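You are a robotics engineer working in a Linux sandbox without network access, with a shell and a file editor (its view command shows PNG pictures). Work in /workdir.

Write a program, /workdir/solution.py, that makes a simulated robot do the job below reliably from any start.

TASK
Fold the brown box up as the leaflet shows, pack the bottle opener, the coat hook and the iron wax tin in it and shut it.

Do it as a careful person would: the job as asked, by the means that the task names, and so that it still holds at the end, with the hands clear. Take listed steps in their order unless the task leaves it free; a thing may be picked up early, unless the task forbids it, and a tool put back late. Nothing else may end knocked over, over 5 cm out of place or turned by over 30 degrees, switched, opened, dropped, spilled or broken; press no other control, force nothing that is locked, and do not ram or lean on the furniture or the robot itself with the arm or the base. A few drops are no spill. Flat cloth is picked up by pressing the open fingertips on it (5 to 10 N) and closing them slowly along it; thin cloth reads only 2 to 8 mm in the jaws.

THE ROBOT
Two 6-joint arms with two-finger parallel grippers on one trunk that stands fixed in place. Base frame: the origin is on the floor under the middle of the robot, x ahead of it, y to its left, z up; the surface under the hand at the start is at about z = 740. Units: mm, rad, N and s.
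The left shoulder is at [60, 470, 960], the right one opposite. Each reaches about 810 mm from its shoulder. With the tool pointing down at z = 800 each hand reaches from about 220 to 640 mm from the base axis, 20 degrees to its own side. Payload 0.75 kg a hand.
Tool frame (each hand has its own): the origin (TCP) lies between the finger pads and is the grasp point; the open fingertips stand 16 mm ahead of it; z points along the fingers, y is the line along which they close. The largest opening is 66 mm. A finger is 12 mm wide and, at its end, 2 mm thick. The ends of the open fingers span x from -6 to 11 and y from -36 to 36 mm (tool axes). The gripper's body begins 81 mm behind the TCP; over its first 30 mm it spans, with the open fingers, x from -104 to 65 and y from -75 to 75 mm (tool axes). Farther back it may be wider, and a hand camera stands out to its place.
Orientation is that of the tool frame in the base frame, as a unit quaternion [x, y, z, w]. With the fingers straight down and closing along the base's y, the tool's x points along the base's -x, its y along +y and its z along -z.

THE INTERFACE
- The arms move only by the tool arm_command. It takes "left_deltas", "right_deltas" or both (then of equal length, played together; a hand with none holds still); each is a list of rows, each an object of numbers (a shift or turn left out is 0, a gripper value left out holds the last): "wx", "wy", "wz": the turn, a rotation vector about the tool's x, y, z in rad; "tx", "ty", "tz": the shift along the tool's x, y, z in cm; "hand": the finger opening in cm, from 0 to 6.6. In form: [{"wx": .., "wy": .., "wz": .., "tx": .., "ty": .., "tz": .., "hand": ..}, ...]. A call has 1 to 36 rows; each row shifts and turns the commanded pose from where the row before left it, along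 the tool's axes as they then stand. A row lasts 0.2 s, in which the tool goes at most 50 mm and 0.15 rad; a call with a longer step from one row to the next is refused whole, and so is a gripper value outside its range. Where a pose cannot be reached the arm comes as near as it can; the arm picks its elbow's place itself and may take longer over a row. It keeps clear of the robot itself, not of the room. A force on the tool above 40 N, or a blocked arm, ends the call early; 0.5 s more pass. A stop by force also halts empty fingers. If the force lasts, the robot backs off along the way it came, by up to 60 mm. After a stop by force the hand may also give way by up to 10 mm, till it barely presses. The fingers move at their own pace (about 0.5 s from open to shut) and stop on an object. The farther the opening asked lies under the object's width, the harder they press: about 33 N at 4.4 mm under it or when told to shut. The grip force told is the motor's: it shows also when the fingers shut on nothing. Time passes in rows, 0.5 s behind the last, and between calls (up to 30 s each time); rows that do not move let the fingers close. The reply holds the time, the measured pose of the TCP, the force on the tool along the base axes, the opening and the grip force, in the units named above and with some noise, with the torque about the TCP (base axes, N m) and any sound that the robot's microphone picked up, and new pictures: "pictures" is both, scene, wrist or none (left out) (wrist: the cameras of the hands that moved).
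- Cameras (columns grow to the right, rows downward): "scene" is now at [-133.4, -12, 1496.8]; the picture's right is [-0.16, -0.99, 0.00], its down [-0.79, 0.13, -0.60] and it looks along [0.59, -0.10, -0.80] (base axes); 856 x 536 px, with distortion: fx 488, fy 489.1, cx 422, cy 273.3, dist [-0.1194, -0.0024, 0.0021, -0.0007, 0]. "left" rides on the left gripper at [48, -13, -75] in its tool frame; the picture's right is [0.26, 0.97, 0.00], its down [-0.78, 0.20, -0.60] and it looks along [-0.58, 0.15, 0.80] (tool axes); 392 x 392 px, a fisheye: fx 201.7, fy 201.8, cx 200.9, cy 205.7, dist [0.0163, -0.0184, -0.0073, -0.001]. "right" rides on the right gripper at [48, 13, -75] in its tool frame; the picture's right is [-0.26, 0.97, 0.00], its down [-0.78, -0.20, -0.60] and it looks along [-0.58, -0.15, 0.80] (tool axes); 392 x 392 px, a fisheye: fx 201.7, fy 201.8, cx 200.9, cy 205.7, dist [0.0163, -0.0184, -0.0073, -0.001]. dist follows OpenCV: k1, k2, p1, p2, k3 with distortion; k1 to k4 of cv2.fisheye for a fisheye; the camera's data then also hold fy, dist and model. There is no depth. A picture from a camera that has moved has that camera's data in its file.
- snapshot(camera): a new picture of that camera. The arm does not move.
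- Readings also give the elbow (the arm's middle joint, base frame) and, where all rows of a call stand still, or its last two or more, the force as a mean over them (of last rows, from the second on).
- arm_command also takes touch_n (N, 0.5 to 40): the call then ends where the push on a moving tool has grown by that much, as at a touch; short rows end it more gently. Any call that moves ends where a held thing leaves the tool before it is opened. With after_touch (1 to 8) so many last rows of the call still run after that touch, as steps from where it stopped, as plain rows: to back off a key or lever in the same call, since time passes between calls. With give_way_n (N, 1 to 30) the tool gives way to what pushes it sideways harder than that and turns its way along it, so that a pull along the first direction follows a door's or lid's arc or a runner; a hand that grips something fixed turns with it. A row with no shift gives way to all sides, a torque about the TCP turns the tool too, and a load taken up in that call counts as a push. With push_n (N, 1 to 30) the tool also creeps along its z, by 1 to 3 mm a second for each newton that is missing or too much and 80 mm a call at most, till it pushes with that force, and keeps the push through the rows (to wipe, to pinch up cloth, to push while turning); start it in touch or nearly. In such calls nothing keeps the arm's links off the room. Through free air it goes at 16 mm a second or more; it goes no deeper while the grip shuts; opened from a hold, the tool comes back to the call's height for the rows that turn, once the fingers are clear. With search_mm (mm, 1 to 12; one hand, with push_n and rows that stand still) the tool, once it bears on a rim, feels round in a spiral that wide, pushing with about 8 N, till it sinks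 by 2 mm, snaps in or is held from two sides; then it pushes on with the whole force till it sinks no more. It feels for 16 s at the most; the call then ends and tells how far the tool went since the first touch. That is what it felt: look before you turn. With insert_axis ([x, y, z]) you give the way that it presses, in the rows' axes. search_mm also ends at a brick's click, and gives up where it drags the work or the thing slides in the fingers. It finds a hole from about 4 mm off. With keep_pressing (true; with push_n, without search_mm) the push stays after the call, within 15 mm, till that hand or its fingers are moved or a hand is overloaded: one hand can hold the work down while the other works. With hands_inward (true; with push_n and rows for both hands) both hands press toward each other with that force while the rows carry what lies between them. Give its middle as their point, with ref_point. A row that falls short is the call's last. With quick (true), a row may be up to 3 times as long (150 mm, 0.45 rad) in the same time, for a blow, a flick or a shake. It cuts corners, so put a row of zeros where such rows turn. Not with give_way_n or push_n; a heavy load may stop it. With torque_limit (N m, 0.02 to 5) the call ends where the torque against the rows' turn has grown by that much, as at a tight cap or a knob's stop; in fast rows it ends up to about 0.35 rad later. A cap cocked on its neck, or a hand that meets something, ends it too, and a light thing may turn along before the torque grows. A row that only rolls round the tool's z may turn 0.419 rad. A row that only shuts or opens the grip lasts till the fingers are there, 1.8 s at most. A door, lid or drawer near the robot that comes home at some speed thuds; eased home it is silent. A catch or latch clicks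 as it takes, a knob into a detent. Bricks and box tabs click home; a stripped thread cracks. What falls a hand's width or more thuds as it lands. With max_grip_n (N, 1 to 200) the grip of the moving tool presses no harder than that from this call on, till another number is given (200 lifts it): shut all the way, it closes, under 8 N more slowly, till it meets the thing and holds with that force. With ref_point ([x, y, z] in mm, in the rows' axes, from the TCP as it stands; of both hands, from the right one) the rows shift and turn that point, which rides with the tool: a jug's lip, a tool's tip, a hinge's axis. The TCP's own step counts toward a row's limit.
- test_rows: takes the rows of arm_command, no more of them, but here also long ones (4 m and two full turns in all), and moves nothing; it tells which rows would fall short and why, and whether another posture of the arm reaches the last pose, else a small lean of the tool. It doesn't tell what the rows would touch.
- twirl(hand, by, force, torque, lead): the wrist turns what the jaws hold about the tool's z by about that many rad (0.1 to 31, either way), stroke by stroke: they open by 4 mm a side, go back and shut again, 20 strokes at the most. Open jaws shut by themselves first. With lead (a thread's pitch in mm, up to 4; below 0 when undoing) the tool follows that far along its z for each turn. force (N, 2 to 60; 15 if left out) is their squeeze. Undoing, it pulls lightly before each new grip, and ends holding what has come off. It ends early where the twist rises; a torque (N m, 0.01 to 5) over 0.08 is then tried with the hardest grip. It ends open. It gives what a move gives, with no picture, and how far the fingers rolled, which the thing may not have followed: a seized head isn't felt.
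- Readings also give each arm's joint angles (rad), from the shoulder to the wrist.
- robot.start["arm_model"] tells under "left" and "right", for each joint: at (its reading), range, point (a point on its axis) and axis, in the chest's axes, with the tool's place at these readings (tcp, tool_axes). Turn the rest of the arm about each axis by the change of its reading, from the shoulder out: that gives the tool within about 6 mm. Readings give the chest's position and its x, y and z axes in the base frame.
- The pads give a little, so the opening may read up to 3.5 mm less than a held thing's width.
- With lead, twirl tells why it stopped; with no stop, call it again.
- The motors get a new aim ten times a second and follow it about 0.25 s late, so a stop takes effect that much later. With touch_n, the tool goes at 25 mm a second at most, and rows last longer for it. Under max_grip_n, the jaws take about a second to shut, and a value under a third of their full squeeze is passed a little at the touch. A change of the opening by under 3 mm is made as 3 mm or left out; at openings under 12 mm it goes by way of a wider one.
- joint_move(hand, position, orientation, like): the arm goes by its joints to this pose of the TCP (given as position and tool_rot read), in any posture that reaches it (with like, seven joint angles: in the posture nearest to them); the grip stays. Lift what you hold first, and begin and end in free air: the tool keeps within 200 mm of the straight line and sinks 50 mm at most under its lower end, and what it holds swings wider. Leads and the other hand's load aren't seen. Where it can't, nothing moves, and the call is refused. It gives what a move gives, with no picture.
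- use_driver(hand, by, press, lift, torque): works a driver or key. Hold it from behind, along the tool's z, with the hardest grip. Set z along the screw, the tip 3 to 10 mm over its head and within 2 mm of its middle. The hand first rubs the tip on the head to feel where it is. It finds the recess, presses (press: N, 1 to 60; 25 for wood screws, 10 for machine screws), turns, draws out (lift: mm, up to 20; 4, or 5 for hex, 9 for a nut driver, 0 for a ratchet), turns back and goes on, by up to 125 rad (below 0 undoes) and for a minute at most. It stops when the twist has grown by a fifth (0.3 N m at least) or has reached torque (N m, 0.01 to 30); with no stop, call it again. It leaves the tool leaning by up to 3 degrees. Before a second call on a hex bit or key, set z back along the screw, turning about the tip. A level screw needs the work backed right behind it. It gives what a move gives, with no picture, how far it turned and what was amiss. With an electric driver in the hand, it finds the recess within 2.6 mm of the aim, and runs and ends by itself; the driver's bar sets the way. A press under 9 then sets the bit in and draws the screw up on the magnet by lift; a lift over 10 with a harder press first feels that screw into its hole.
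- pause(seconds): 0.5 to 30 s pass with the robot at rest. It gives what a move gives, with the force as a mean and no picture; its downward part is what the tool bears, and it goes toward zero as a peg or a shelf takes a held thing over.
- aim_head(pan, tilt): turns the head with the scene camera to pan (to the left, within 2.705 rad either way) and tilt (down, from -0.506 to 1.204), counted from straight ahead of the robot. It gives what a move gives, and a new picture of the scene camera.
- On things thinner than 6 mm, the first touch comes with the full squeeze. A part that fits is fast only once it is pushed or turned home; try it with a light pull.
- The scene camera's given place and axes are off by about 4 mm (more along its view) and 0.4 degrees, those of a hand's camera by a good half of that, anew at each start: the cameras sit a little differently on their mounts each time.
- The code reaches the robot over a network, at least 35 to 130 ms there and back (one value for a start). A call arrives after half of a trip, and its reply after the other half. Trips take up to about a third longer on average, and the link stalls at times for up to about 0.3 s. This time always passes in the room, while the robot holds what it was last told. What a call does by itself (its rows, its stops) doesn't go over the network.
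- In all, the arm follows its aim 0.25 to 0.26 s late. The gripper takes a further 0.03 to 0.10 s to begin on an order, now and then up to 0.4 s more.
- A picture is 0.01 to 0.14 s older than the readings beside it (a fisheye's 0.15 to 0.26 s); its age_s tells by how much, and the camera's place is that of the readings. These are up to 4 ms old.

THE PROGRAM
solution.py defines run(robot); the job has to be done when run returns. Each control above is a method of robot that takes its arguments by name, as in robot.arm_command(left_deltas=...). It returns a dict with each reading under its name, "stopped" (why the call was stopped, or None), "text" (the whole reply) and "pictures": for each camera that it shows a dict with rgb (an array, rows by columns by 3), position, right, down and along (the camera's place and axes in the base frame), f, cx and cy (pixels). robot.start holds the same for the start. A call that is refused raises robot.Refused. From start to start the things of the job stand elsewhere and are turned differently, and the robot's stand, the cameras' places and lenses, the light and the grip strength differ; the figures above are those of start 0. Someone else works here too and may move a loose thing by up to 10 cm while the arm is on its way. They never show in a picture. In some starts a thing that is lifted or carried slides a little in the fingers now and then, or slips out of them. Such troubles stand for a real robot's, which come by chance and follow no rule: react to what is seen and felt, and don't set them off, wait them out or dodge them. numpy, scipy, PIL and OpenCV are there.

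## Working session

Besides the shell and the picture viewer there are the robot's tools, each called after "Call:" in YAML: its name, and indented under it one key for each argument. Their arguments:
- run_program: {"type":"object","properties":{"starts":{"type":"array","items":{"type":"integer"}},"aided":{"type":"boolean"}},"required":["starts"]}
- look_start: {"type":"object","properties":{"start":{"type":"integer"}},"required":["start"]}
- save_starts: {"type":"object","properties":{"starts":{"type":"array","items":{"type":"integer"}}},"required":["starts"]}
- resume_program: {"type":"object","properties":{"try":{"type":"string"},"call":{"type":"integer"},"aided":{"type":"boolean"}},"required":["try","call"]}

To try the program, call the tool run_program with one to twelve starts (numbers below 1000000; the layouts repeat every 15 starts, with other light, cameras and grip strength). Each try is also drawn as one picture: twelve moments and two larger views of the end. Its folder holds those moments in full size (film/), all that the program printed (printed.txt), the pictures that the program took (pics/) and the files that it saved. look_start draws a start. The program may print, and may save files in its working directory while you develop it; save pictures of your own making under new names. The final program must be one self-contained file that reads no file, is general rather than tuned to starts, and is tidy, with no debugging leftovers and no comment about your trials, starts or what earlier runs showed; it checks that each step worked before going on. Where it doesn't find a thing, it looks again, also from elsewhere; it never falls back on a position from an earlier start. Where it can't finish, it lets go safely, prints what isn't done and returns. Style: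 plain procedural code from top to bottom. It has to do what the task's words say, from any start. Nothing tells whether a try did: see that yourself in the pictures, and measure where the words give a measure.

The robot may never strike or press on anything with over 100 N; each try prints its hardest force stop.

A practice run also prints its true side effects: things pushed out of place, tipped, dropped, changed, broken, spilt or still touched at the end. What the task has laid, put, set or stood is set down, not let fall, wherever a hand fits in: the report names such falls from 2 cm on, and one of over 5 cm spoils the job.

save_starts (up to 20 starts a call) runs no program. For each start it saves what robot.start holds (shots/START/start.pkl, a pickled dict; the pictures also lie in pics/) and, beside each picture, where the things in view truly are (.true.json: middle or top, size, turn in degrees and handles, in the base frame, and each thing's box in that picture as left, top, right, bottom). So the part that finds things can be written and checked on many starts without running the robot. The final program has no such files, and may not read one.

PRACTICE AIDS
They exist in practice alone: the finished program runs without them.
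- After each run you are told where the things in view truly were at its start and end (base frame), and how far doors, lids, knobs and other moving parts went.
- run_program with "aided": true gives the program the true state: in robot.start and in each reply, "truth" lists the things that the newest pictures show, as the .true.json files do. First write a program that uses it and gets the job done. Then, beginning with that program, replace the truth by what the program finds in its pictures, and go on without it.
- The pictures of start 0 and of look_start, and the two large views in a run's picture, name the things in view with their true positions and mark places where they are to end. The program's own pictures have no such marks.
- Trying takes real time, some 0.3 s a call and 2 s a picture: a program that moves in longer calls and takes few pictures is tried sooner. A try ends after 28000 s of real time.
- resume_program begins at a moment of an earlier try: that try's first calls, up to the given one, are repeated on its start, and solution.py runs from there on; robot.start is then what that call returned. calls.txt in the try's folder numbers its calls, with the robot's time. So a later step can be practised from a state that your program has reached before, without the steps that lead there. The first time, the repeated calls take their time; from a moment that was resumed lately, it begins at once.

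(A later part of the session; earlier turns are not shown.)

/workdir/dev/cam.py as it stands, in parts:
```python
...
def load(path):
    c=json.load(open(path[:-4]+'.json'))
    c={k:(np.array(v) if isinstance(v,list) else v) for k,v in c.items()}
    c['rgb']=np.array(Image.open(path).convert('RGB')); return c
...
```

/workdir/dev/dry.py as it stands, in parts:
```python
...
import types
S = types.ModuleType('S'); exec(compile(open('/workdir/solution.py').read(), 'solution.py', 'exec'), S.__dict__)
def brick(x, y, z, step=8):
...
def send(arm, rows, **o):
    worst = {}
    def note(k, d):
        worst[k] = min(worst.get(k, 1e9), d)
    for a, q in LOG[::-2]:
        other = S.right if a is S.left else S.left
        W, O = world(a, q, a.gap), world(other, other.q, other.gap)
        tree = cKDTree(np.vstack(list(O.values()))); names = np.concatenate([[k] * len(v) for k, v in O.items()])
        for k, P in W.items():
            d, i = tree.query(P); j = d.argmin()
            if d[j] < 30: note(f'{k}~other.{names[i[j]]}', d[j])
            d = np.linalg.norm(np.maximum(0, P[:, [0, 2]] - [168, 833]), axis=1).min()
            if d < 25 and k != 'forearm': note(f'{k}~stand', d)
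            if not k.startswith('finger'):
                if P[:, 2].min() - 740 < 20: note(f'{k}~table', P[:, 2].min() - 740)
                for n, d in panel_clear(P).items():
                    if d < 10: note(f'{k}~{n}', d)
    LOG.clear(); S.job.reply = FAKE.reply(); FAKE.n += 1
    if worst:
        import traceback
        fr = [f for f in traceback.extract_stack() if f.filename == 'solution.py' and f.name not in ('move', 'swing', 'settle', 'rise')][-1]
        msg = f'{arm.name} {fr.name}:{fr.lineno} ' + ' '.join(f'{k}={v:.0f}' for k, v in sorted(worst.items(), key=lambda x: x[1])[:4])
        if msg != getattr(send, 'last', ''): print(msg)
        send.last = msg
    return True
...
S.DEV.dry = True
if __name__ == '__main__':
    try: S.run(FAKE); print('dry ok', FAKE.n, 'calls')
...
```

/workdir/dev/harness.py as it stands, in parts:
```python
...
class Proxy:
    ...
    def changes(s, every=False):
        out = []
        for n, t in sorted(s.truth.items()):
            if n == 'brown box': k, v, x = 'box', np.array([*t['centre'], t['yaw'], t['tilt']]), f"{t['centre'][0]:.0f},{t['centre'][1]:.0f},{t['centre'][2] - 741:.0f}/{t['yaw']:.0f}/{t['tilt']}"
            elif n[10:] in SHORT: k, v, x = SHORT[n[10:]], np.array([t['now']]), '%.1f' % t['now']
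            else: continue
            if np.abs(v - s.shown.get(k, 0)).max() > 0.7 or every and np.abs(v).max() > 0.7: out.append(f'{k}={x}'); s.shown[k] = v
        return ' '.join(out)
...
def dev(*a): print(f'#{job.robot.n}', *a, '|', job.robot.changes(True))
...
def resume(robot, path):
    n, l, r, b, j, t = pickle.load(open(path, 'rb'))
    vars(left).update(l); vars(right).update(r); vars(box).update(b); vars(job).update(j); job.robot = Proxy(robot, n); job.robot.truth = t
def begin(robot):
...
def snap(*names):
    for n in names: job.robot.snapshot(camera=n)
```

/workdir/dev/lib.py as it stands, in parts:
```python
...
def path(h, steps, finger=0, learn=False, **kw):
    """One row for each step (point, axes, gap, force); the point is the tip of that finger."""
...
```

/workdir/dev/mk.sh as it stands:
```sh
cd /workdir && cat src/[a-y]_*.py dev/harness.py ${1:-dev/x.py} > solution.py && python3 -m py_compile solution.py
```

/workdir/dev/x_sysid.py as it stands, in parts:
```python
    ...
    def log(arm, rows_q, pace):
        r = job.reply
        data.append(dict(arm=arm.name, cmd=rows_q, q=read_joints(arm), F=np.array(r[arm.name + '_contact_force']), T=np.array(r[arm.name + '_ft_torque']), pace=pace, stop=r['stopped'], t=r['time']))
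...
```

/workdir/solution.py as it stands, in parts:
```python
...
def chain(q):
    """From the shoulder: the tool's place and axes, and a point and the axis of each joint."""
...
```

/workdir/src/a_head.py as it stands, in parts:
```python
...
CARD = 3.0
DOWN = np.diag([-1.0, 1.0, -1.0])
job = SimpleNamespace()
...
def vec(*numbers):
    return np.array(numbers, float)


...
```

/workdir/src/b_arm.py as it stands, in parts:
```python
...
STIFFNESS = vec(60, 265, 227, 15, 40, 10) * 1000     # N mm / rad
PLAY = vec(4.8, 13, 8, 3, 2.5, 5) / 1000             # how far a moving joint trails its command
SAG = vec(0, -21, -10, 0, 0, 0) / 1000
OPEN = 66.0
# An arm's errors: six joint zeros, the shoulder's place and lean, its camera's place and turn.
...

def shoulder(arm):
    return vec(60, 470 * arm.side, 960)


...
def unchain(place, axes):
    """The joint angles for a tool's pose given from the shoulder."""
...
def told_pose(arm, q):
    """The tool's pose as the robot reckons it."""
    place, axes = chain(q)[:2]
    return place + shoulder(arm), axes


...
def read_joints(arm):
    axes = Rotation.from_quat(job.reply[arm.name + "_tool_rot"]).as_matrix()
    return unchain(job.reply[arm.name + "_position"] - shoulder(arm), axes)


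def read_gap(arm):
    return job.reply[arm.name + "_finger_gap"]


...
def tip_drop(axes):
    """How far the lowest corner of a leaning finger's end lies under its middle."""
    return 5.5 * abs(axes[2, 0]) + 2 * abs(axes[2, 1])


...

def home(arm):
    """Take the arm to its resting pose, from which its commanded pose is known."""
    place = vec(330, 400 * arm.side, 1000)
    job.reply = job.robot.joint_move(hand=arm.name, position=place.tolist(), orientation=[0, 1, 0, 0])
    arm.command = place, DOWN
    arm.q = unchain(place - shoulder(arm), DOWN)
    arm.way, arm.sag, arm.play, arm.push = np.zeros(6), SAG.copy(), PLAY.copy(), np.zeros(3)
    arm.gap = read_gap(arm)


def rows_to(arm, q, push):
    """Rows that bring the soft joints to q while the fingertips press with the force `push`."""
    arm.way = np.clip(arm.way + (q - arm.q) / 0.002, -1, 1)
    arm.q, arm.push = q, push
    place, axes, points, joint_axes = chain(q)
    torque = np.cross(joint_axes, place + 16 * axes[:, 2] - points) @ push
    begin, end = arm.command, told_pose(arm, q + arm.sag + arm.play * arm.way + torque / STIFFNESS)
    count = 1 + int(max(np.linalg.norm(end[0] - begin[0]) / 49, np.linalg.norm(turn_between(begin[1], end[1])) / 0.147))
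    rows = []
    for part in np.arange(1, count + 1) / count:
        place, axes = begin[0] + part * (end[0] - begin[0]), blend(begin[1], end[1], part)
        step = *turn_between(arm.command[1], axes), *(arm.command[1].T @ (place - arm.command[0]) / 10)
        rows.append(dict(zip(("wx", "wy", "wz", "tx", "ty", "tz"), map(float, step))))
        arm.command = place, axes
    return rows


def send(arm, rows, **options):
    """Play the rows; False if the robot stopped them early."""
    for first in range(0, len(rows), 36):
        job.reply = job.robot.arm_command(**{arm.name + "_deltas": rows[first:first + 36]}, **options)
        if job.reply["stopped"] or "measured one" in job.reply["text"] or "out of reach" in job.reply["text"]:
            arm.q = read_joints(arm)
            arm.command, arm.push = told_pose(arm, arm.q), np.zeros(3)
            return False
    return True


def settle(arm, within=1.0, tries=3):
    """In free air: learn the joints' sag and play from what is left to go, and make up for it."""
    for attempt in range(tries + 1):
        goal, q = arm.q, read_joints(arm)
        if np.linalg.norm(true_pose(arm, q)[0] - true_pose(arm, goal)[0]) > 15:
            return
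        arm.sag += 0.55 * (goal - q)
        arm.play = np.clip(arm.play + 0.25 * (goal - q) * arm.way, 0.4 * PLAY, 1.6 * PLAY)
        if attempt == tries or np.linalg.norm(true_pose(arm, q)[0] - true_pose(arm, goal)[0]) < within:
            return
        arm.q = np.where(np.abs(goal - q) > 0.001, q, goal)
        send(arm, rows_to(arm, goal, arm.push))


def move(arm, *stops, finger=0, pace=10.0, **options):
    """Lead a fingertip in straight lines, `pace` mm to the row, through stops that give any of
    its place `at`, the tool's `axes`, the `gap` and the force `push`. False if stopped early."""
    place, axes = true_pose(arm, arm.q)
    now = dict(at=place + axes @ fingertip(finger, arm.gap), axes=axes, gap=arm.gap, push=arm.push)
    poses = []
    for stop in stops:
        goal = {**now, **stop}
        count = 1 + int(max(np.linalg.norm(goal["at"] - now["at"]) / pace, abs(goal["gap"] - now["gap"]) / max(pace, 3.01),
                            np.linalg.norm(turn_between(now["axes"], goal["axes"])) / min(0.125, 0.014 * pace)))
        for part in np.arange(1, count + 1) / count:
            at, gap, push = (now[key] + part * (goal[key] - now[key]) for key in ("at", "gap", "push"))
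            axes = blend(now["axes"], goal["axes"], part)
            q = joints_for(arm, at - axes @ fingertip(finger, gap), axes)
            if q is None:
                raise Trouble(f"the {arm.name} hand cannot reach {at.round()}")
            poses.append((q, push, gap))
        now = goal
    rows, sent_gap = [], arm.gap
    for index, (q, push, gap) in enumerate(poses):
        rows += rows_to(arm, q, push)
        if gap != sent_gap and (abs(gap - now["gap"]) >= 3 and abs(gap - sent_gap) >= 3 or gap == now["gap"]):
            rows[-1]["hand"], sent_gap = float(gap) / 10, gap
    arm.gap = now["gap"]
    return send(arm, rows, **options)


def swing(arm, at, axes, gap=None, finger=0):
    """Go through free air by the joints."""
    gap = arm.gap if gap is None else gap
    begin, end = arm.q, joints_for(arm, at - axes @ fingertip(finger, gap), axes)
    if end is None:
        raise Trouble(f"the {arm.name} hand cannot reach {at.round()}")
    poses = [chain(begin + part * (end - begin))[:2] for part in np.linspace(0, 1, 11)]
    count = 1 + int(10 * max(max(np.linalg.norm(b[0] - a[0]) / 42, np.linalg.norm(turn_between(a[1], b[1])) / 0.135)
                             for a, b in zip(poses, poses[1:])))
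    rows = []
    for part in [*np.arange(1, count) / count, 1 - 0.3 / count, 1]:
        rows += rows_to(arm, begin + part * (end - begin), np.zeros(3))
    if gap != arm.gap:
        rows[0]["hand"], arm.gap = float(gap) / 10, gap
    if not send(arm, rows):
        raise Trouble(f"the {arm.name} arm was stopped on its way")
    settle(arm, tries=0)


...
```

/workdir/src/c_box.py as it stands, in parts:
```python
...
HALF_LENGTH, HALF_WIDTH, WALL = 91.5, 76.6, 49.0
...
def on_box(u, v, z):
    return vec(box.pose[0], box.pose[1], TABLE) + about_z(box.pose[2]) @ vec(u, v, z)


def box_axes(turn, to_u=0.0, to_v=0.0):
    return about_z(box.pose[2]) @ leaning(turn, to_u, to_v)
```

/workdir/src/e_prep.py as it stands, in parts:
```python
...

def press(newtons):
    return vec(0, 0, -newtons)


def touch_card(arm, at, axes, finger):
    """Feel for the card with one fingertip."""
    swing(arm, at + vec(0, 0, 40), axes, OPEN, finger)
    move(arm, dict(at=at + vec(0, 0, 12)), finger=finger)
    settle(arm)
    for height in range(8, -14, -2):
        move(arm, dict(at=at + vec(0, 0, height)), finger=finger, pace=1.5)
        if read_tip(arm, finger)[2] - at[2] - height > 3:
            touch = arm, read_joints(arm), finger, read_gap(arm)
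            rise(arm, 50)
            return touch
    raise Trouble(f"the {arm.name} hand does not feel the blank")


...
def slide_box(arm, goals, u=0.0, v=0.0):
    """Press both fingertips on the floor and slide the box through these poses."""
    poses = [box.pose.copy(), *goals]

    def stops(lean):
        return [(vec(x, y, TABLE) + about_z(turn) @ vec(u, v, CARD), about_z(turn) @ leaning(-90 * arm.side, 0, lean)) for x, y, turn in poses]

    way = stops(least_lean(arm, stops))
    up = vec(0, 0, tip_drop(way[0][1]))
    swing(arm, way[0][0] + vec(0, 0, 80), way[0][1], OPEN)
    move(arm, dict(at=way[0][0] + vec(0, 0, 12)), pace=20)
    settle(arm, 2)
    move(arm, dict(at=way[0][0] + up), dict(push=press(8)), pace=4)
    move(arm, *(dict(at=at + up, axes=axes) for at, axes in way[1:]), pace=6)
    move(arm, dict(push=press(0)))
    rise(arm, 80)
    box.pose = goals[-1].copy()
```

```bash
cd /workdir && cat > dev/sysid2.py <<'EOF'
import pickle, numpy as np, types, sys
import matplotlib; matplotlib.use('Agg'); import matplotlib.pyplot as plt
S = types.ModuleType('S'); exec(open('/workdir/solution.py').read(), S.__dict__)
def lever(q):
    p, R, P, A = S.chain(q)
    up = np.array([0, 0, -1.])
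    pts = [P[2] / 2, (P[2] + P[3]) / 2, P[3] + 70 * R[:, 2], P[3] + 70 * R[:, 2] - 30 * R[:, 0]]
    T = np.array([np.cross(A, x - P) @ up for x in pts])
    T[0, 2:] = 0; T[1, 3:] = 0
    return T
sets = {}
for st in (0, 7):
    D = pickle.load(open(f'runs/023_start{st}/sysid.pkl', 'rb'))
    for a in ('left', 'right'):
        d = [x for x in D if x['arm'] == a]; rows = []
        for prev, x in zip(d, d[1:]):
            c = np.vstack([prev['cmd'][-1:], x['cmd']])
            p, R, P, A = S.chain(x['q'])
            tau = np.cross(A, p - P) @ x['F'] / 1000 + A @ x['T']
            rows.append(dict(q=x['q'], e=c[-1] - x['q'], dq=x['q'] - prev['q'], last=c[-1] - c[-2], tau=tau, pace=x['pace'], L=lever(x['q']), dc=c[-1] - c[0]))
        sets[st, a] = {k: np.array([r[k] for r in rows]) for k in rows[0]}
if __name__ == '__main__':
    fig, ax = plt.subplots(4, 6, figsize=(17, 10))
    for i, (k, s) in enumerate(sets.items()):
        for j in range(6):
            c = np.where(np.abs(s['dq'][:, j]) < 0.0008, 'gray', np.where(s['dq'][:, j] > 0, 'r', 'b'))
            x = s['L'][:, 2, j] if j else s['q'][:, 0]
            for m, sel in (('o', s['pace'] > 0), ('x', s['pace'] <= 0)):
                ax[i, j].scatter(x[sel], 1000 * s['e'][sel, j], c=c[sel], s=9, marker=m)
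            ax[i, j].set_title(f'{k} j{j+1}', fontsize=8)
    plt.tight_layout(); plt.savefig('/tmp/s.png', dpi=75)
EOF
python3 dev/sysid2.py
```

```text
Traceback (most recent call last):
  File "/workdir/dev/sysid2.py", line 2, in <module>
    import matplotlib; matplotlib.use('Agg'); import matplotlib.pyplot as plt
    ^^^^^^^^^^^^^^^^^
ModuleNotFoundError: No module named 'matplotlib'
```

View /tmp/s.png

```text
The path /tmp/s.png does not exist. Please provide a valid path.
```

```bash
cd /workdir && cat > dev/plot.py <<'EOF'
import cv2, numpy as np
COL = dict(r=(0, 0, 220), b=(220, 60, 0), gray=(150, 150, 150), g=(0, 150, 0), k=(0, 0, 0))
def panel(x, y, c, title, w=230, h=190):
    im = np.full((h, w, 3), 255, np.uint8); x, y = np.asarray(x, float), np.asarray(y, float)
    X = 8 + (x - x.min()) / (np.ptp(x) + 1e-9) * (w - 16); Y = h - 14 - (y - y.min()) / (np.ptp(y) + 1e-9) * (h - 32)
    for a, b, k in zip(X, Y, np.broadcast_to(c, x.shape)): cv2.circle(im, (int(a), int(b)), 2, COL[str(k)], -1)
    cv2.putText(im, f'{title} y {y.min():.1f}..{y.max():.1f}', (2, 12), 0, 0.38, (0, 0, 0), 1, cv2.LINE_AA)
    cv2.putText(im, f'x {x.min():.1f}..{x.max():.1f}', (2, h - 2), 0, 0.35, (0, 0, 0), 1, cv2.LINE_AA)
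    cv2.rectangle(im, (0, 0), (w - 1, h - 1), (0, 0, 0)); return im
def save(rows, path='/tmp/s.png'): cv2.imwrite(path, np.vstack([np.hstack(r) for r in rows]))
EOF
python3 - <<'EOF'
import re
s=open('/workdir/dev/sysid2.py').read()
s=s.replace("import matplotlib; matplotlib.use('Agg'); import matplotlib.pyplot as plt","sys.path.insert(0,'/workdir/dev'); import plot")
s=s[:s.index("if __name__")]+'''if __name__ == '__main__':
    rows = []
    for k, s in sets.items():
        rows.append([plot.panel(s['L'][:, 2, j] if j else s['q'][:, 0], 1000 * s['e'][:, j], np.where(np.abs(s['dq'][:, j]) < 0.0008, 'gray', np.where(s['dq'][:, j] > 0, 'r', 'b')), f'{k[0]}{k[1][0]} j{j+1}') for j in range(6)])
    plot.save(rows)
'''
open('/workdir/dev/sysid2.py','w').write(s)
EOF
python3 dev/sysid2.py
```

```text
(no output)
```

View /tmp/s.png

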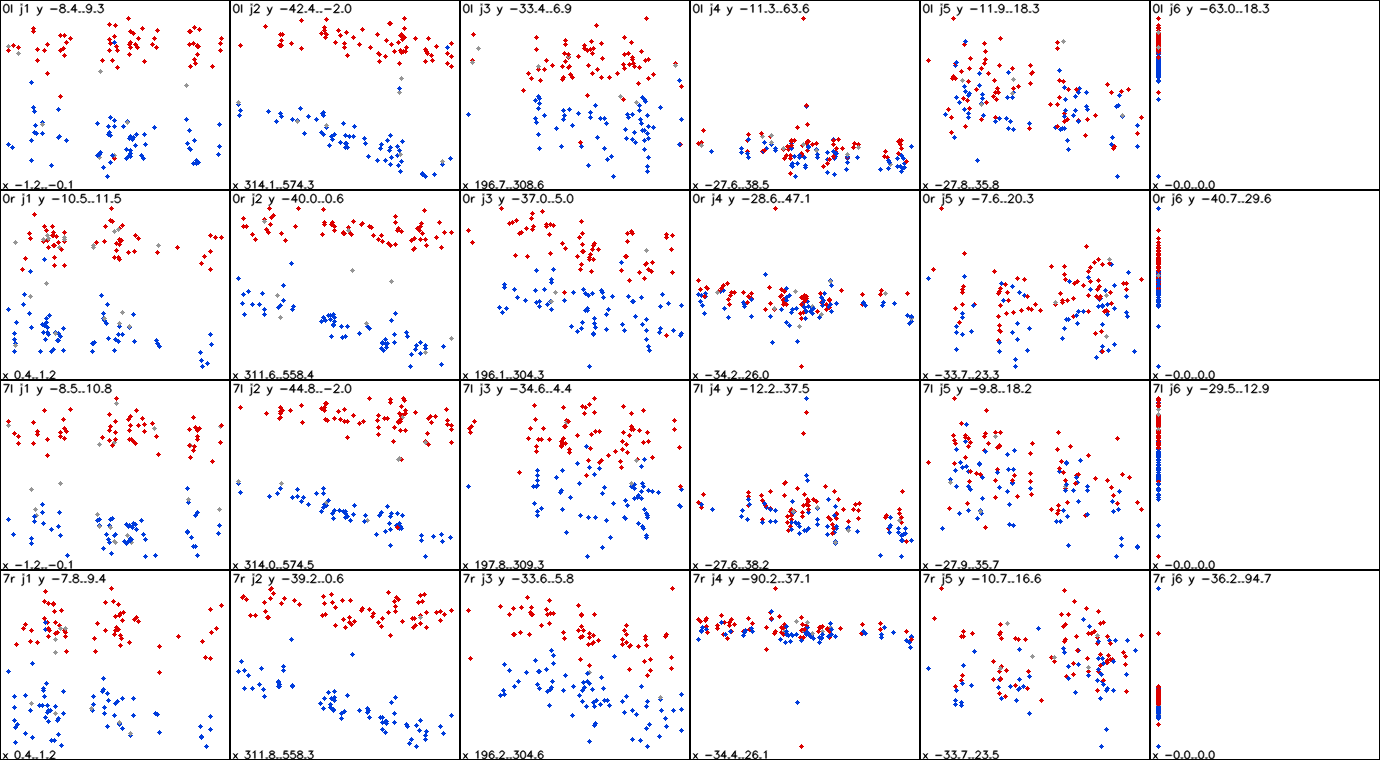

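```bash
cd /workdir && cat > /tmp/a.py <<'EOF'
import sys; sys.path.insert(0,'/workdir/dev')
from sysid2 import *
np.set_printoptions(precision=2, suppress=True, linewidth=200)
rows=[]
for k,s in sets.items():
    print(k)
    R=[]
    ok=np.abs(s['q'][:,4])>0.35
    for j in range(6):
        d=np.sign(s['dq'][:,j]); m=ok&(np.abs(s['dq'][:,j])>0.0015)&((s['pace']>0)|(s['pace']==0)&(np.sign(s['last'][:,j])==d))
        L=s['L'][:,2,j]/500
        X=np.stack([np.ones_like(L),L,d,d*L],1)
        if j in (0,5): X=X[:,[0,2]]
        c=np.linalg.lstsq(X[m],1000*s['e'][m,j],rcond=None)[0]; r=1000*s['e'][:,j]-X@c
        ct=np.linalg.lstsq(X[m],s['tau'][m,j],rcond=None)[0]; rt=s['tau'][:,j]-X@ct
        print(' j',j+1,'e:',c,'rms %.1f'%r[m].std(),' tau:',ct,'rms %.2f'%rt[m].std(),'corr %.2f'%np.corrcoef(r[m],rt[m])[0,1])
        R.append(np.where(m,r,np.nan))
    R=np.array(R).T; m=~np.isnan(R).any(1)
    if k==(0,'left'): print(np.corrcoef(R[m].T))
    rows.append([plot.panel(np.nonzero(~np.isnan(R[:,j]))[0],R[~np.isnan(R[:,j]),j],'k',f'j{j+1}') for j in range(6)])
plot.save(rows[:2])
s=sets[0,'left']; print(1000*s['dq'][s['pace']==-1])
EOF
python3 /tmp/a.py
```

```text
(0, 'left')
 j 1 e: [0.76 5.52] rms 1.5  tau: [ 0.03 -0.06] rms 0.45 corr -0.03
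 j 2 e: [  1.2  -23.81  -0.1   14.11] rms 2.5  tau: [-0.05  0.32 -0.73  0.74] rms 0.56 corr 0.20
 j 3 e: [-10.27  -4.18   0.96  13.88] rms 4.5  tau: [ 1.18 -2.03  0.73 -4.52] rms 0.58 corr -0.22
 j 4 e: [  0.7  -45.32   1.92  12.57] rms 3.8  tau: [-0.01 -0.29  0.04 -0.1 ] rms 0.16 corr -0.04
 j 5 e: [  3.2  -70.87   1.79 -12.18] rms 4.4  tau: [-0.04  5.88  0.57 -6.02] rms 1.04 corr 0.07
 j 6 e: [0.74 5.42] rms 4.3  tau: [-0.   -0.04] rms 0.03 corr -0.10
[[ 1.    0.02  0.11 -0.51  0.    0.52]
 [ 0.02  1.   -0.62  0.01  0.53 -0.07]
 [ 0.11 -0.62  1.   -0.34 -0.77  0.29]
 [-0.51  0.01 -0.34  1.    0.22 -0.7 ]
 [ 0.    0.53 -0.77  0.22  1.   -0.09]
 [ 0.52 -0.07  0.29 -0.7  -0.09  1.  ]]
(0, 'right')
 j 1 e: [0.52 6.23] rms 2.3  tau: [-0.01 -0.24] rms 0.38 corr -0.07
 j 2 e: [  0.64 -20.49   0.66  13.4 ] rms 2.5  tau: [-0.33  0.6  -0.86  0.83] rms 0.54 corr 0.04
 j 3 e: [ 15.07 -55.88  10.01  -3.6 ] rms 4.7  tau: [ 0.04  0.06 -0.15 -2.68] rms 0.55 corr -0.27
 j 4 e: [  2.   -44.8    1.61   3.67] rms 4.0  tau: [-0.    1.37  0.04 -1.2 ] rms 0.16 corr 0.11
 j 5 e: [ 3.01 15.25  2.23 -8.29] rms 4.2  tau: [-0.07  1.48  0.61 -1.73] rms 0.91 corr 0.03
 j 6 e: [-0.42  5.17] rms 5.2  tau: [-0.   -0.05] rms 0.03 corr -0.24
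(7, 'left')
 j 1 e: [0.6  6.02] rms 1.6  tau: [ 0.04 -0.12] rms 0.44 corr 0.10
 j 2 e: [ -0.75 -21.63   3.28  10.64] rms 3.7  tau: [-0.39  0.64 -0.54  0.43] rms 0.55 corr 0.03
 j 3 e: [ -2.96 -18.79   5.73   3.65] rms 5.0  tau: [ 0.27 -0.41  0.38 -3.52] rms 0.62 corr -0.29
 j 4 e: [  1.51 -64.9    1.95  17.87] rms 3.4  tau: [-0.01 -0.2   0.04 -0.14] rms 0.15 corr 0.04
 j 5 e: [  4.18 -77.66   2.02   6.13] rms 4.3  tau: [-0.08  5.5   0.52 -4.76] rms 1.00 corr 0.03
 j 6 e: [-0.32  5.73] rms 4.1  tau: [ 0.01 -0.05] rms 0.03 corr -0.18
(7, 'right')
 j 1 e: [0.43 4.73] rms 1.9  tau: [-0.02 -0.17] rms 0.40 corr -0.04
 j 2 e: [  2.16 -21.89  -0.62  14.66] rms 2.6  tau: [-0.1   0.37 -0.78  0.76] rms 0.50 corr 0.16
 j 3 e: [ 16.17 -57.28   2.42  10.46] rms 4.4  tau: [ 0.37 -0.73 -0.01 -2.83] rms 0.49 corr -0.27
 j 4 e: [  1.6  -51.88   2.26   0.78] rms 4.2  tau: [ 0.01  1.12  0.02 -0.26] rms 0.18 corr 0.05
 j 5 e: [  3.55  21.28   2.34 -20.27] rms 4.3  tau: [-0.09  0.46  0.54 -2.05] rms 0.90 corr 0.16
 j 6 e: [-0.83  4.81] rms 5.2  tau: [-0.   -0.04] rms 0.04 corr -0.20
[[ -1.05   1.56  -1.29  -0.54  -2.17  -0.68]
 [ -2.06  -0.52  -0.21  -0.64   0.17  -2.59]
 [  2.25  -0.79   0.5   -0.86  -0.06   1.03]
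 [ -3.59  -1.1    4.17   4.35  -2.61  -3.75]
 [  0.64   2.42  -6.67  -2.01   4.82  -0.18]
 [  1.82  -0.52   0.4    8.92   2.78 -10.09]
 [ -1.99   2.86  -6.38   5.42   3.71  -2.54]
 [  0.13   0.13  -0.78  -1.56   3.06  -0.65]]
```

```bash
cd /workdir && head -c 600 runs/023_start0/calls.txt; python3 - <<'EOF'
import pickle,numpy as np
s=pickle.load(open('/workdir/shots/0/start.pkl','rb'))
for k,v in s.items():
    if k not in('pictures','text','truth','arm_model'): print(k,v)
EOF
cat dev/kin.py | head -40; python3 - <<'EOF'
import pickle,numpy as np
for n in ('mark_far','mark_near','mark_placed','mark_surveyed'):
    m=pickle.load(open(f'/workdir/runs/020_start0/{n}.pkl','rb'))
    r=m[4]['reply']; print({k:r[k] for k in r if k.startswith('right_') and ('joint' in k or 'pos' in k or 'rot' in k)})
EOF
```

```text
1 2.6 s joint_move
2 4.1 s joint_move
3 7.6 s arm_command
4 8.4 s arm_command
5 11.0 s arm_command
6 13.5 s arm_command
7 14.5 s arm_command
8 16.3 s arm_command
9 18.9 s pause
10 21.6 s arm_command
11 22.6 s arm_command
12 23.7 s arm_command
13 25.1 s arm_command
14 26.1 s arm_command
15 29.4 s arm_command
16 31.4 s arm_command
17 33.0 s arm_command
18 35.3 s arm_command
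19 36.4 s arm_command
20 39.2 s arm_command
21 40.3 s arm_command
22 42.7 s arm_command
23 43.5 s arm_command
24 45.4 s arm_command
25 46.6 s arm_command
26 47.9 s arm_command
27 50.9 s arm_command
28 53.5 s pause
29 58.4 s astopped None
time 0.0
left_position [352.6, 9.1, 1001.7]
left_tool_rot [0.003, 1.0, 0.01, -0.008]
left_contact_force [-0.8, 0.1, 0.4]
left_ft_torque [-0.04, 0.03, 0.01]
left_finger_gap 66.1
left_gripper_force 0.0
left_joint angles [1.004, 0.84, 0.0, 0.442, 0.003, 1.885, 0.998]
left_elbow [201.1, 248.1, 1116.0]
right_position [417.6, -318.1, 1058.3]
right_tool_rot [0.0, 1.0, -0.004, -0.009]
right_contact_force [-0.8, 0.4, 0.1]
right_ft_torque [-0.01, 0.02, -0.01]
right_finger_gap 66.1
right_gripper_force 0.1
right_joint angles [0.401, 0.112, 0.0, 1.438, 0.0, 1.613, 0.4]
right_elbow [145.1, -433.9, 1252.1]
chest position [-0.0, -0.1, 960.1]
chest axes [[1.0, 0.0, 0.0], [0.0, 1.0, 0.0], [0.0, 0.0, 1.0]]
head pan, tilt [-0.162, 0.93]
SHOULDER = {'left': np.array([60., 470., 960.]), 'right': np.array([60., -470., 960.])}
UPPER, FORE, WRIST = np.hypot(300., 59.55), 300., 200.
KINK = np.arctan2(59.55, 300.)
def rot(axis, a):
    c, s = np.cos(a), np.sin(a)
    i, j = (axis + 1) % 3, (axis + 2) % 3
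    R = np.eye(3); R[i, i] = R[j, j] = c; R[j, i] = s; R[i, j] = -s
    return R
TOOL0 = np.array([[0., 0, 1], [0, 1, 0], [-1, 0, 0]])
def fk(h, q):
    """q: six joint angles (right-arm sense). Returns TCP, axes, joint points and joint axes."""
    R = rot(2, q[0]); s = SHOULDER[h]
    axes = [R[:, 2], R[:, 1]]
    R = R @ rot(1, q[1]); e = s + R @ [59.55, 0, 300.]
    axes.append(R[:, 1]); R = R @ rot(1, q[2] - np.pi / 2); w = e + FORE * R[:, 0]
    axes.append(R[:, 0]); R = R @ rot(0, q[3])
    axes.append(R[:, 1]); R = R @ rot(1, q[4])
    axes.append(R[:, 0]); R = R @ rot(0, q[5])
    return w + WRIST * R[:, 0], R @ TOOL0, np.array([s, s, e, w, w, w]), np.array(axes)
def joints(h, r):
    q = np.delete(np.array(r, float), 2)
    return q * [-1, 1, 1, -1, 1, -1] if h == 'left' else q
def jac(h, q, at=None):
    p, R, pts, axes = fk(h, q)
    return np.vstack([np.cross(axes, (p if at is None else at) - pts).T, axes.T])
def ik(h, p, R, q):
    q = np.array(q, float)
    for _ in range(30):
        p1, R1, _, _ = fk(h, q)
        e = np.r_[p - p1, 200 * Rot.from_matrix(R @ R1.T).as_rotvec()]
        if np.abs(e).max() < 1e-3: break
        J = jac(h, q) * np.array([1, 1, 1, 200, 200, 200])[:, None]
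        dq = np.linalg.solve(J.T @ J + 4 * np.eye(6), J.T @ e)
        q += dq * min(1, 0.4 / np.abs(dq).max())
    return q
{'right_position': [323.4, -401.4, 1005.2], 'right_tool_rot': [0.016, 1.0, 0.013, 0.013], 'right_joint angles': [0.241, -0.288, 0.0, 2.059, 0.019, 1.339, 0.269]}
{'right_position': [323.4, -402.0, 1005.5], 'right_tool_rot': [0.017, 1.0, 0.013, 0.014], 'right_joint angles': [0.239, -0.29, 0.0, 2.061, 0.019, 1.339, 0.269]}
{'right_position': [324.2, -400.7, 1004.9], 'right_tool_rot': [0.015, 1.0, 0.013, 0.013], 'right_joint angles': [0.243, -0.284, 0.0, 2.058, 0.019, 1.337, 0.267]}
{'right_position': [325.2, -399.6, 1005.5], 'right_tool_rot': [0.013, 1.0, 0.014, 0.014], 'right_joint angles': [0.246, -0.281, 0.0, 2.053, 0.019, 1.337, 0.265]}
```

```bash
cd /workdir && cat > /tmp/a.py <<'EOF'
import sys; sys.path.insert(0,'/workdir/dev')
from sysid2 import *
np.set_printoptions(precision=2, suppress=True, linewidth=200)
rows=[]
for k,s in sets.items():
    # direction state: sign of last real motion
    d=np.zeros_like(s['dq']); cur=np.zeros(6)
    for i in range(len(d)):
        cur=np.where(np.abs(s['dq'][i])>0.001,np.sign(s['dq'][i]),cur)
        if s['pace'][i]==0: cur=np.sign(s['last'][i])
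        d[i]=cur
    L=s['L'][:,2]/500
    model=np.array([0.5,1,0,1.5,3,0])+L*np.array([0,-22,-24,-50,0,0])+d*(np.array([5.5,0.5,4,2,2,5.3])+L*np.array([0,13.3,8,0,0,0]))
    r=s['e']-model/1000
    C=[]
    for q,x in zip(s['q'],r):
        p,R,P,A=S.chain(q); C.append(np.r_[np.cross(A,p-P).T@x,1000*A.T@x])
    C=np.array(C); m=(np.abs(s['dq'][:,:3])>0.002).all(1)&(s['q'][:,4]>0.35)
    print(k,'mean',C[m].mean(0),'sd',C[m].std(0),'autocorr',[round(np.corrcoef(C[:-1,j][m[1:]&m[:-1]],C[1:,j][m[1:]&m[:-1]])[0,1],2) for j in range(6)])
    for p in (0,2,4,10): print('   pace',p,C[m&(s['pace']==p)].std(0))
    rows.append([plot.panel(np.nonzero(m)[0],C[m,j],np.where(s['pace'][m]==0,'r','k'),'xyzabc'[j]) for j in range(6)])
plot.save(rows[:2])
EOF
python3 /tmp/a.py
```

```text
(0, 'left') mean [ 0.21  0.1   0.76 -0.65 -0.83 -0.2 ] sd [0.69 0.67 0.9  2.78 3.2  3.1 ] autocorr [np.float64(0.05), np.float64(0.35), np.float64(0.72), np.float64(0.26), np.float64(0.04), np.float64(-0.02)]
   pace 0 [0.59 0.72 0.67 1.8  2.71 2.95]
   pace 2 [0.58 0.5  0.84 3.11 2.25 3.03]
   pace 4 [0.5  0.58 1.04 2.54 3.06 3.36]
   pace 10 [0.93 0.81 0.98 3.05 3.85 3.07]
(0, 'right') mean [ 0.33  0.27 -0.01  0.05 -0.17  0.41] sd [0.97 0.9  0.88 3.2  2.65 3.77] autocorr [np.float64(0.31), np.float64(0.25), np.float64(0.34), np.float64(0.28), np.float64(0.12), np.float64(0.09)]
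   pace 0 [0.7  0.66 0.65 2.88 1.92 3.02]
   pace 2 [0.98 0.69 0.85 3.45 2.93 3.18]
   pace 4 [1.   1.11 0.7  2.75 2.34 5.03]
   pace 10 [1.14 0.99 1.29 3.55 3.05 2.53]
(7, 'left') mean [ 0.07  0.06  0.66 -0.6  -0.1   0.54] sd [0.83 0.82 1.01 2.89 3.16 3.  ] autocorr [np.float64(0.02), np.float64(0.19), np.float64(0.61), np.float64(0.05), np.float64(-0.07), np.float64(0.14)]
   pace 0 [0.74 0.91 1.11 2.71 3.1  2.24]
   pace 2 [0.88 0.67 0.96 2.86 2.97 3.13]
   pace 4 [0.69 0.68 0.9  2.43 2.41 3.02]
   pace 10 [0.92 0.96 1.05 3.02 3.45 3.22]
(7, 'right') mean [ 0.12  0.06 -0.28 -0.36  0.88  0.88] sd [0.83 0.84 0.91 2.75 3.32 3.5 ] autocorr [np.float64(0.51), np.float64(0.42), np.float64(0.26), np.float64(-0.15), np.float64(0.1), np.float64(0.07)]
   pace 0 [0.87 0.92 0.77 2.56 2.42 2.53]
   pace 2 [0.86 0.91 1.19 2.86 3.43 3.03]
   pace 4 [0.76 0.76 0.74 2.96 3.14 4.22]
   pace 10 [0.81 0.7  0.64 2.19 3.96 3.4 ]
```

View /tmp/s.png

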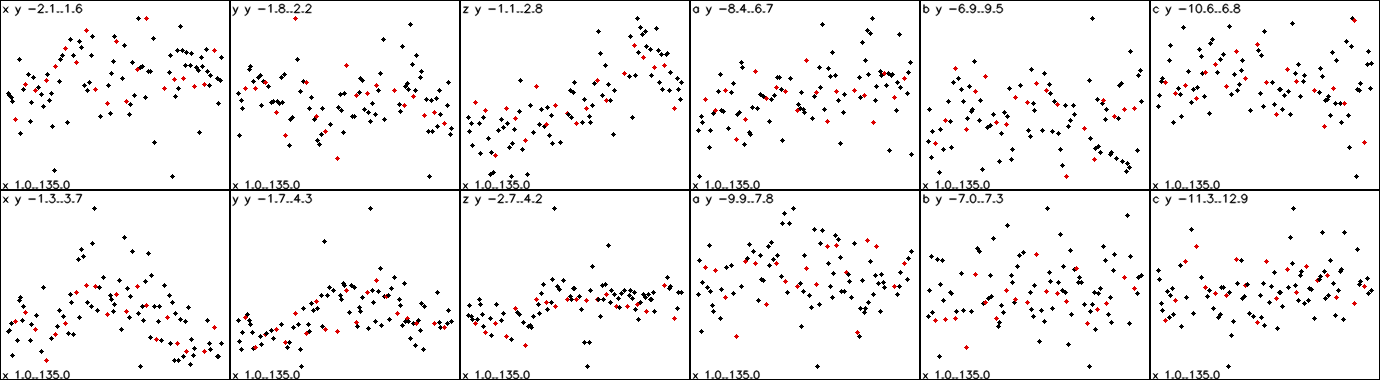

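```bash
cd /workdir && cat > /tmp/a.py <<'EOF'
import sys; sys.path.insert(0,'/workdir/dev')
from sysid2 import *
from scipy.ndimage import gaussian_filter1d
np.set_printoptions(precision=2, suppress=True, linewidth=200)
def feats(q,d,var):
    p,R,P,A=S.chain(q); dn=np.array([0,0,-1.])
    hand=np.cross(A,P[3]+var[0]*R[:,2]+var[1]*R[:,0]-P)@dn
    el=np.cross(A,P[2]-P)@dn; el[2:]=0
    wr=np.cross(A,P[3]-P)@dn
    load=(hand+var[2]*wr+var[3]*el)/1000
    F=[]
    for j in range(1,5): f=np.zeros(6); f[j]=load[j]; F.append(f)
    for j in range(6): f=np.zeros(6); f[j]=d[j]; F.append(f)
    for j in (1,2): f=np.zeros(6); f[j]=d[j]*abs(load[j]); F.append(f)
    for j in (1,2,4): f=np.zeros(6); f[j]=1; F.append(f)
    J=np.vstack([np.cross(A,p-P).T,1000*A.T])/1000
    return J@np.array(F).T, J
for k,s in sets.items():
    d=np.zeros_like(s['dq']); cur=np.zeros(6)
    for i in range(len(d)):
        cur=np.where(np.abs(s['dq'][i])>0.001,np.sign(s['dq'][i]),cur)
        if s['pace'][i]==0: cur=np.sign(s['last'][i])
        d[i]=cur
    s['d']=d; s['m']=(np.abs(s['dq'][:,:3])>0.002).all(1)&(s['q'][:,4]>0.35)&(s['pace']>=0)
W=np.r_[[1/0.6]*3,[1/3]*3]
def solve(var,keys,show=False):
    X,Y=[],[]
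    for k in keys:
        s=sets[k]; x,y=[],[]
        for i in np.nonzero(s['m'])[0]:
            f,J=feats(s['q'][i],s['d'][i],var); x.append(f); y.append(J@s['e'][i]*1000)
        x,y=np.array(x),np.array(y)
        x[:,:3]-=0.8*gaussian_filter1d(x[:,:3],8,axis=0); y[:,:3]-=0.8*gaussian_filter1d(y[:,:3],8,axis=0)
        X.append(x*W[:,None]); Y.append(y*W)
    X,Y=np.vstack(X),np.vstack(Y); w=np.ones(len(Y))
    for it in range(4):
        c=np.linalg.lstsq((X*w[:,None,None]).reshape(-1,X.shape[2]),(Y*w[:,None]).ravel(),rcond=None)[0]; r=Y-X@c; w=1/np.sqrt(1+(r**2).mean(1)/3)
    if show: print(keys if len(keys)==1 else 'all',c,(r/W).std(0))
    return (np.log(1+(r**2).mean(1)/3)).mean()
from scipy.optimize import minimize
o=minimize(lambda v:solve(v*[100,100,1,1],list(sets)),[0.8,-0.1,0.5,0.8],method='Nelder-Mead',options=dict(maxfev=80)); v=o.x*[100,100,1,1]; print(v,o.fun)
solve(v,list(sets),True)
for k in sets: solve(v,[k],True)
EOF
python3 /tmp/a.py
```

```text
[92.17 -5.4   0.56  0.94] 0.2902002849781663
all [-21.44 -19.51 -88.36 -61.91   5.69   2.48   6.29   2.05   1.3    5.04  11.15   2.91  -1.67  -1.76   1.72] [0.67 0.64 0.61 2.77 3.23 3.27]
[(0, 'left')] [-21.51  -8.62 -76.58 -58.75   5.58   2.26   3.98   2.13   1.57   5.08  11.51   9.65  -2.4   -6.56   2.05] [0.64 0.56 0.52 2.68 3.1  3.07]
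[(0, 'right')] [-20.85 -23.3  -90.39 -66.83   6.43   3.2    7.93   1.73   0.89   4.97  10.24  -0.8   -1.78  -0.26   1.39] [0.55 0.67 0.65 3.04 2.73 3.38]
[(7, 'left')] [-22.01  -4.94 -94.69 -76.24   6.08   3.62   8.45   2.14   1.58   5.32  10.26  -1.82  -2.25  -6.59   1.6 ] [0.73 0.68 0.57 2.59 3.   2.82]
[(7, 'right')] [-20.92 -31.36 -91.64 -59.9    4.71   1.67   6.03   2.19   1.11   4.74  11.61   1.65  -0.6    1.7    2.37] [0.47 0.53 0.58 2.55 3.11 3.37]
```

```bash
cd /workdir && python3 - <<'EOF'
p='/workdir/src/b_arm.py'; s=open(p).read()
a=s.index("PLAY = vec("); b=s.index("OPEN = 66.0")
s=s[:a]+s[b:]
a=s.index("def home(arm)"); b=s.index("    count = 1 + int(max(np.linalg.norm(end[0] - begin[0]) / 49")
s=s[:a]+'''def home(arm):
    """Take the arm to its resting pose, from which its commanded pose is known."""
    place = vec(330, 400 * arm.side, 1000)
    job.reply = job.robot.joint_move(hand=arm.name, position=place.tolist(), orientation=[0, 1, 0, 0])
    arm.command = place, DOWN
    arm.q = arm.aim = unchain(place - shoulder(arm), DOWN)
    arm.way, arm.trim, arm.push = np.zeros(6), np.zeros(3), np.zeros(3)
    arm.gap = read_gap(arm)


def softness(q, way, push):
    """How far beyond q the joints' command has to lie: for the arm's weight, its friction and the push."""
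    place, axes, points, joint_axes = chain(q)
    torque = lambda at, force: np.cross(joint_axes, at - points) @ force
    load = (torque(place - 108 * axes[:, 2], press(1)) + torque(points[3], press(0.56))
            + torque(points[2], press(0.94)) * vec(0, 1, 0, 0, 0, 0)) / 1000
    sag = vec(0, -1.7, -1.8, 0, 1.7, 0) - vec(0, 21.4, 19.5, 88, 62, 0) * load
    play = vec(5.7, 2.5, 6.3, 2, 1.3, 5) + vec(0, 11.2, 2.9, 0, 0, 0) * np.abs(load)
    return (sag + play * way) / 1000 + torque(place + 16 * axes[:, 2], push) / STIFFNESS


def rows_to(arm, q, push):
    """Rows that bring the soft joints to q while the fingertips press with the force `push`."""
    place, axes = chain(q)[:2]
    aim = unchain(place + arm.trim, axes)
    arm.way = np.clip(arm.way + (aim - arm.aim) / 0.0007, -1, 1)
    arm.q, arm.aim, arm.push = q, aim, push
    begin, end = arm.command, told_pose(arm, aim + softness(aim, arm.way, push))
'''+s[b:]
s=s.replace("""            arm.q = read_joints(arm)
            arm.command, arm.push = told_pose(arm, arm.q), np.zeros(3)
""","""            arm.q = arm.aim = read_joints(arm)
            arm.command, arm.push, arm.trim = told_pose(arm, arm.q), np.zeros(3), np.zeros(3)
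""")
a=s.index("def settle("); b=s.index("def move(")
s=s[:a]+'''def learn_trim(arm):
    """After a move through free air: make up for a part of what the hand fell short."""
    short = chain(arm.q)[0] - chain(read_joints(arm))[0]
    arm.trim = arm.trim + 0.4 * np.clip(short, -3, 3)


'''+s[b:]
s=s.replace("settle(arm, tries=0)","learn_trim(arm)")
s=s.replace("def shoulder(arm):",'''def press(newtons):
    return vec(0, 0, -newtons)


def shoulder(arm):''')
open(p,'w').write(s)
p='/workdir/src/e_prep.py'; s=open(p).read()
s=s.replace('''def press(newtons):
    return vec(0, 0, -newtons)


''','').replace("settle(arm, 2)","learn_trim(arm)").replace("settle(arm)","learn_trim(arm)")
open(p,'w').write(s)
p='/workdir/dev/harness.py'; s=open(p).read()
s=s.replace("job.robot = Proxy(robot, n); job.robot.truth = t","job.robot = Proxy(robot, n); job.robot.truth = t; job.robot.changes()\n    for arm in (left, right):\n        if not hasattr(arm, 'trim'): arm.trim, arm.aim = np.zeros(3), arm.q")
open(p,'w').write(s)
EOF
echo > src/f_fold.py
cat > dev/x.py <<'EOF'
def hold_floor(arm, u, v, axes, force=15):
    at = on_box(u, v, CARD + tip_drop(axes))
    swing(arm, at + vec(0, 0, 80), axes, OPEN)
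    move(arm, dict(at=at + vec(0, 0, 12)), pace=20); learn_trim(arm)
    move(arm, dict(at=at), dict(push=press(force)), pace=4)
def arc(s, v, r, th):
    t = np.radians(th)
    return on_box(s * (HALF_LENGTH + r * np.cos(t)), v, max(r * np.sin(t), 0) + 1.5)
def run(robot):
    resume(robot, '/workdir/runs/020_start0/mark_placed.pkl')
    hold_floor(right, 0, -45, box_axes(-90, 0, -20))
    s, v = 1, 25
    axes = box_axes(90, s * 8, 20)
    swing(left, arc(s, v, 58, 0) + vec(0, 0, 70), axes, 0.0)
    move(left, dict(at=arc(s, v, 58, 0) + vec(0, 0, 10)), pace=20); learn_trim(left)
    move(left, dict(at=arc(s, v, 58, 0)), dict(push=press(3)), pace=3)
    inward = lambda th: 6 * (arc(s, v, 0, 0) - arc(s, v, 1, th))
    move(left, dict(at=arc(s, v, 50.5, 0)), dict(push=press(3) + inward(0)), pace=2)
    for th in (8, 20, 35, 50):
        move(left, dict(at=arc(s, v, 50.5, th), push=inward(th)), pace=3)
    move(left, dict(push=press(0)), dict(at=arc(s, v, 62, 30)), dict(at=arc(s, v, 60, 0)), pace=6)
    move(left, dict(at=arc(s, v, 45, 3)), pace=4)
    move(left, dict(at=arc(s, v, 38, 15)), pace=4)
    th0 = 15
    for th, wait in ((60, 0), (90, 0), (90, 10), (120, 0), (150, 0)):
        move(left, *[dict(at=arc(s, v, 36, t)) for t in np.linspace(th0, th, 6)[1:]], pace=5)
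        if wait: job.reply = job.robot.pause(seconds=wait); dev('waited')
        th0 = max(th - 90, 10)
        move(left, *[dict(at=arc(s, v, 36, t)) for t in np.linspace(th, th0, 6)[1:]], pace=5)
    job.reply = job.robot.pause(seconds=20); dev('waited')
    snap('scene', 'left', 'right')
EOF
sed -i "s/('move', 'swing', 'settle', 'rise')/('move', 'swing', 'rise')/" dev/dry.py
sh dev/mk.sh && python3 dev/dry.py
```

```text
dry ok 24 calls
```

Call:
resume_program:
  try: "020_start0"
  call: 92
  aided: true

```text
start 0: the program ran to its end; ended at 217 s after 29 calls; force stops 0; side effects: gift box is still touched; picture: runs/024_start0/film.png
truly, at the start (base frame, mm): brown box middle [433.0, 10.0, 741.0], turned -1.0 degrees; bottle opener middle [263.0, -197.0, 748.0], turned 95.0 degrees; brown box inside top [433.0, 11.0, 743.0], turned -1.0 degrees; coat hook middle [492.0, -203.0, 749.0], turned 150.0 degrees; iron wax tin middle [345.0, -226.0, 749.0], turned 75.0 degrees; brown box left side middle [317.0, 11.0, 741.0], turned to 0.0 degrees (shut 90.0, open 0.0); brown box left front ear middle [316.0, -92.0, 741.0], turned to -0.0 degrees (shut 90.0, open 0.0); brown box left back ear middle [318.0, 111.0, 741.0], turned to 0.0 degrees (shut 90.0, open 0.0); brown box front wall middle [432.0, -92.0, 741.0], turned to -0.0 degrees (shut 90.0, open 0.0); brown box back wall middle [434.0, 111.0, 741.0], turned to -0.0 degrees (shut 90.0, open 0.0); brown box wall top middle [431.0, -120.0, 741.0], turned to -0.0 degrees (shut 90.0, open 0.0); brown box inner wall middle [431.0, -147.0, 741.0], turned to -0.0 degrees (shut 90.0, open 0.0); brown box right side middle [549.0, 8.0, 741.0], turned to 0.0 degrees (shut 90.0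, open 0.0); brown box left lid wing middle [329.0, 211.0, 741.0], turned to 0.0 degrees (shut 90.0, open 0.0); brown box right front ear middle [548.0, -94.0, 741.0], turned to -0.0 degrees (shut 90.0, open 0.0); brown box lid middle [435.0, 207.0, 741.0], turned to 0.0 degrees (shut 90.0, open 0.0)
truly, at the end (base frame, mm): brown box middle [381.0, 100.0, 741.0], turned 0.0 degrees; bottle opener middle [263.0, -197.0, 748.0], turned 95.0 degrees; brown box inside top [381.0, 102.0, 743.0], turned 0.0 degrees; coat hook middle [492.0, -203.0, 749.0], turned 150.0 degrees; iron wax tin middle [345.0, -226.0, 749.0], turned 75.0 degrees; brown box front wall middle [381.0, -1.0, 742.0], turned to 0.1 degrees (shut 90.0, open 0.0); brown box right side middle [497.0, 101.0, 741.0], turned to 0.0 degrees (shut 90.0, open 0.0); brown box wall top middle [382.0, -29.0, 742.0], turned to -0.0 degrees (shut 90.0, open 0.0); brown box right back ear middle [496.0, 202.0, 742.0], turned to 0.1 degrees (shut 90.0, open 0.0); brown box inner wall middle [382.0, -56.0, 742.0], turned to -0.0 degrees (shut 90.0, open 0.0); brown box right front ear middle [497.0, -1.0, 741.0], turned to 0.0 degrees (shut 90.0, open 0.0); brown box left front ear middle [265.0, -3.0, 742.0], turned to 0.0 degrees (shut 90.0, open 0.0); brown box left side middle [264.0, 100.0, 742.0], turned to 0.1 degrees (shut 90.0, open 0.0); brown box back wall middle [380.0, 202.0, 741.0], turned to 0.0 degrees (shut 90.0, open 0.0); brown box right lid wing middle [485.0, 302.0, 742.0], turned to 0.0 degrees (shut 90.0, open 0.0); brown box left back ear middle [264.0, 200.0, 742.0], turned to 0.1 degrees (shut 90.0, open 0.0)
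truly, parts that move: brown box left side turns from 90 (shut) to 0 (open) degrees: 0 at the start, 0 to 0.1 on the way, 0.1 at the end; brown box left front ear turns from 90 (shut) to 0 (open) degrees: -0 at the start, -0 to -0 on the way, 0 at the end; brown box left back ear turns from 90 (shut) to 0 (open) degrees: 0 at the start, 0 to 0.1 on the way, 0.1 at the end; brown box front wall turns from 90 (shut) to 0 (open) degrees: -0 at the start, -0 to 0.1 on the way, 0.1 at the end; brown box back wall turns from 90 (shut) to 0 (open) degrees: -0 at the start, -0 to -0 on the way, 0 at the end; brown box wall top turns from 90 (shut) to 0 (open) degrees: -0 at the start, -0 to -0 on the way, -0 at the end; brown box inner wall turns from 90 (shut) to 0 (open) degrees: -0 at the start, -0 to -0 on the way, -0 at the end; brown box right side turns from 90 (shut) to 0 (open) degrees: 0 at the start, 0 to 5.4 on the way, 0 at the end
  93 r [0 -45 85] e[-2.3 0.8 0.6] F[-5 -8 1] g66.1/0 
  94 r [0 -45 17] e[0.6 1.3 1.1] F[-0 1 2] g66.1/0 
  95 r [0 -45 5] e[2.0 -0.5 -0.9] F[2 5 15] g65.8/0 box=384,101,0/-1/0
  96 l [150 25 71] e[-1.0 1.2 0.3] F[-8 5 1] g0.0/26 
  97 l [150 25 11] e[-2.2 0.6 -1.2] F[-3 1 2] g0.0/26 
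  98 l [150 25 2] e[1.5 -0.5 0.3] F[-4 1 6] g0.0/26 
  99 l [142 25 1] e[-2.0 2.9 0.6] F[10 2 0] g0.0/26 box=382,100,0/0/0
  100 l [142 25 9] e[-2.6 3.5 -2.0] F[11 1 -3] g0.0/26 box=381,100,0/0/0 far=5.4
  101 l [139 25 19] e[-23.4 -16.5 -5.7] F[9 -6 -4] g0.0/26 box=381,101,0/0/0 far=-0.0
  102 l [133 25 30] e[-20.7 -13.2 -7.6] F[9 -6 -3] g0.0/25 
  103 l [124 25 40] e[-16.0 -7.1 -9.3] F[9 -5 -2] g0.0/25 
  104 l [151 25 1] e[-0.2 -0.7 0.7] F[-9 5 2] g0.0/26 
  105 l [136 25 4] e[1.2 -0.9 1.0] F[9 -5 -3] g0.0/25 
  106 l [128 25 11] e[0.6 -1.3 1.2] F[9 -5 -3] g0.0/25 
  107 l [109 25 33] e[1.1 -0.6 1.5] F[8 -4 -4] g0.0/26 
  108 l [127 25 8] e[-0.2 -0.8 0.8] F[-8 4 3] g0.0/26 
  109 l [91 25 37] e[1.1 -1.5 0.6] F[8 -4 -2] g0.0/26 
  110 l [127 25 8] e[0.0 -1.2 0.4] F[-8 5 2] g0.0/26 
  111 l [91 25 37] e[0.9 -0.6 1.4] F[8 -5 -3] g0.0/26 
#112 waited | box=381,101,0/0/0
  113 l [127 25 8] e[-0.2 -1.1 1.1] F[-7 4 2] g0.0/26 box=381,100,0/0/0
  114 l [73 25 33] e[1.6 -1.4 1.2] F[7 -3 -2] g0.0/26 
  115 l [123 25 19] e[0.8 -0.6 1.2] F[-8 4 1] g0.0/26 
  116 l [60 25 20] e[1.6 -1.3 1.2] F[6 -4 -3] g0.0/25 
  117 l [109 25 33] e[0.9 -0.2 0.8] F[-7 4 1] g0.0/26 
#118 waited | box=381,100,0/0/0
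```

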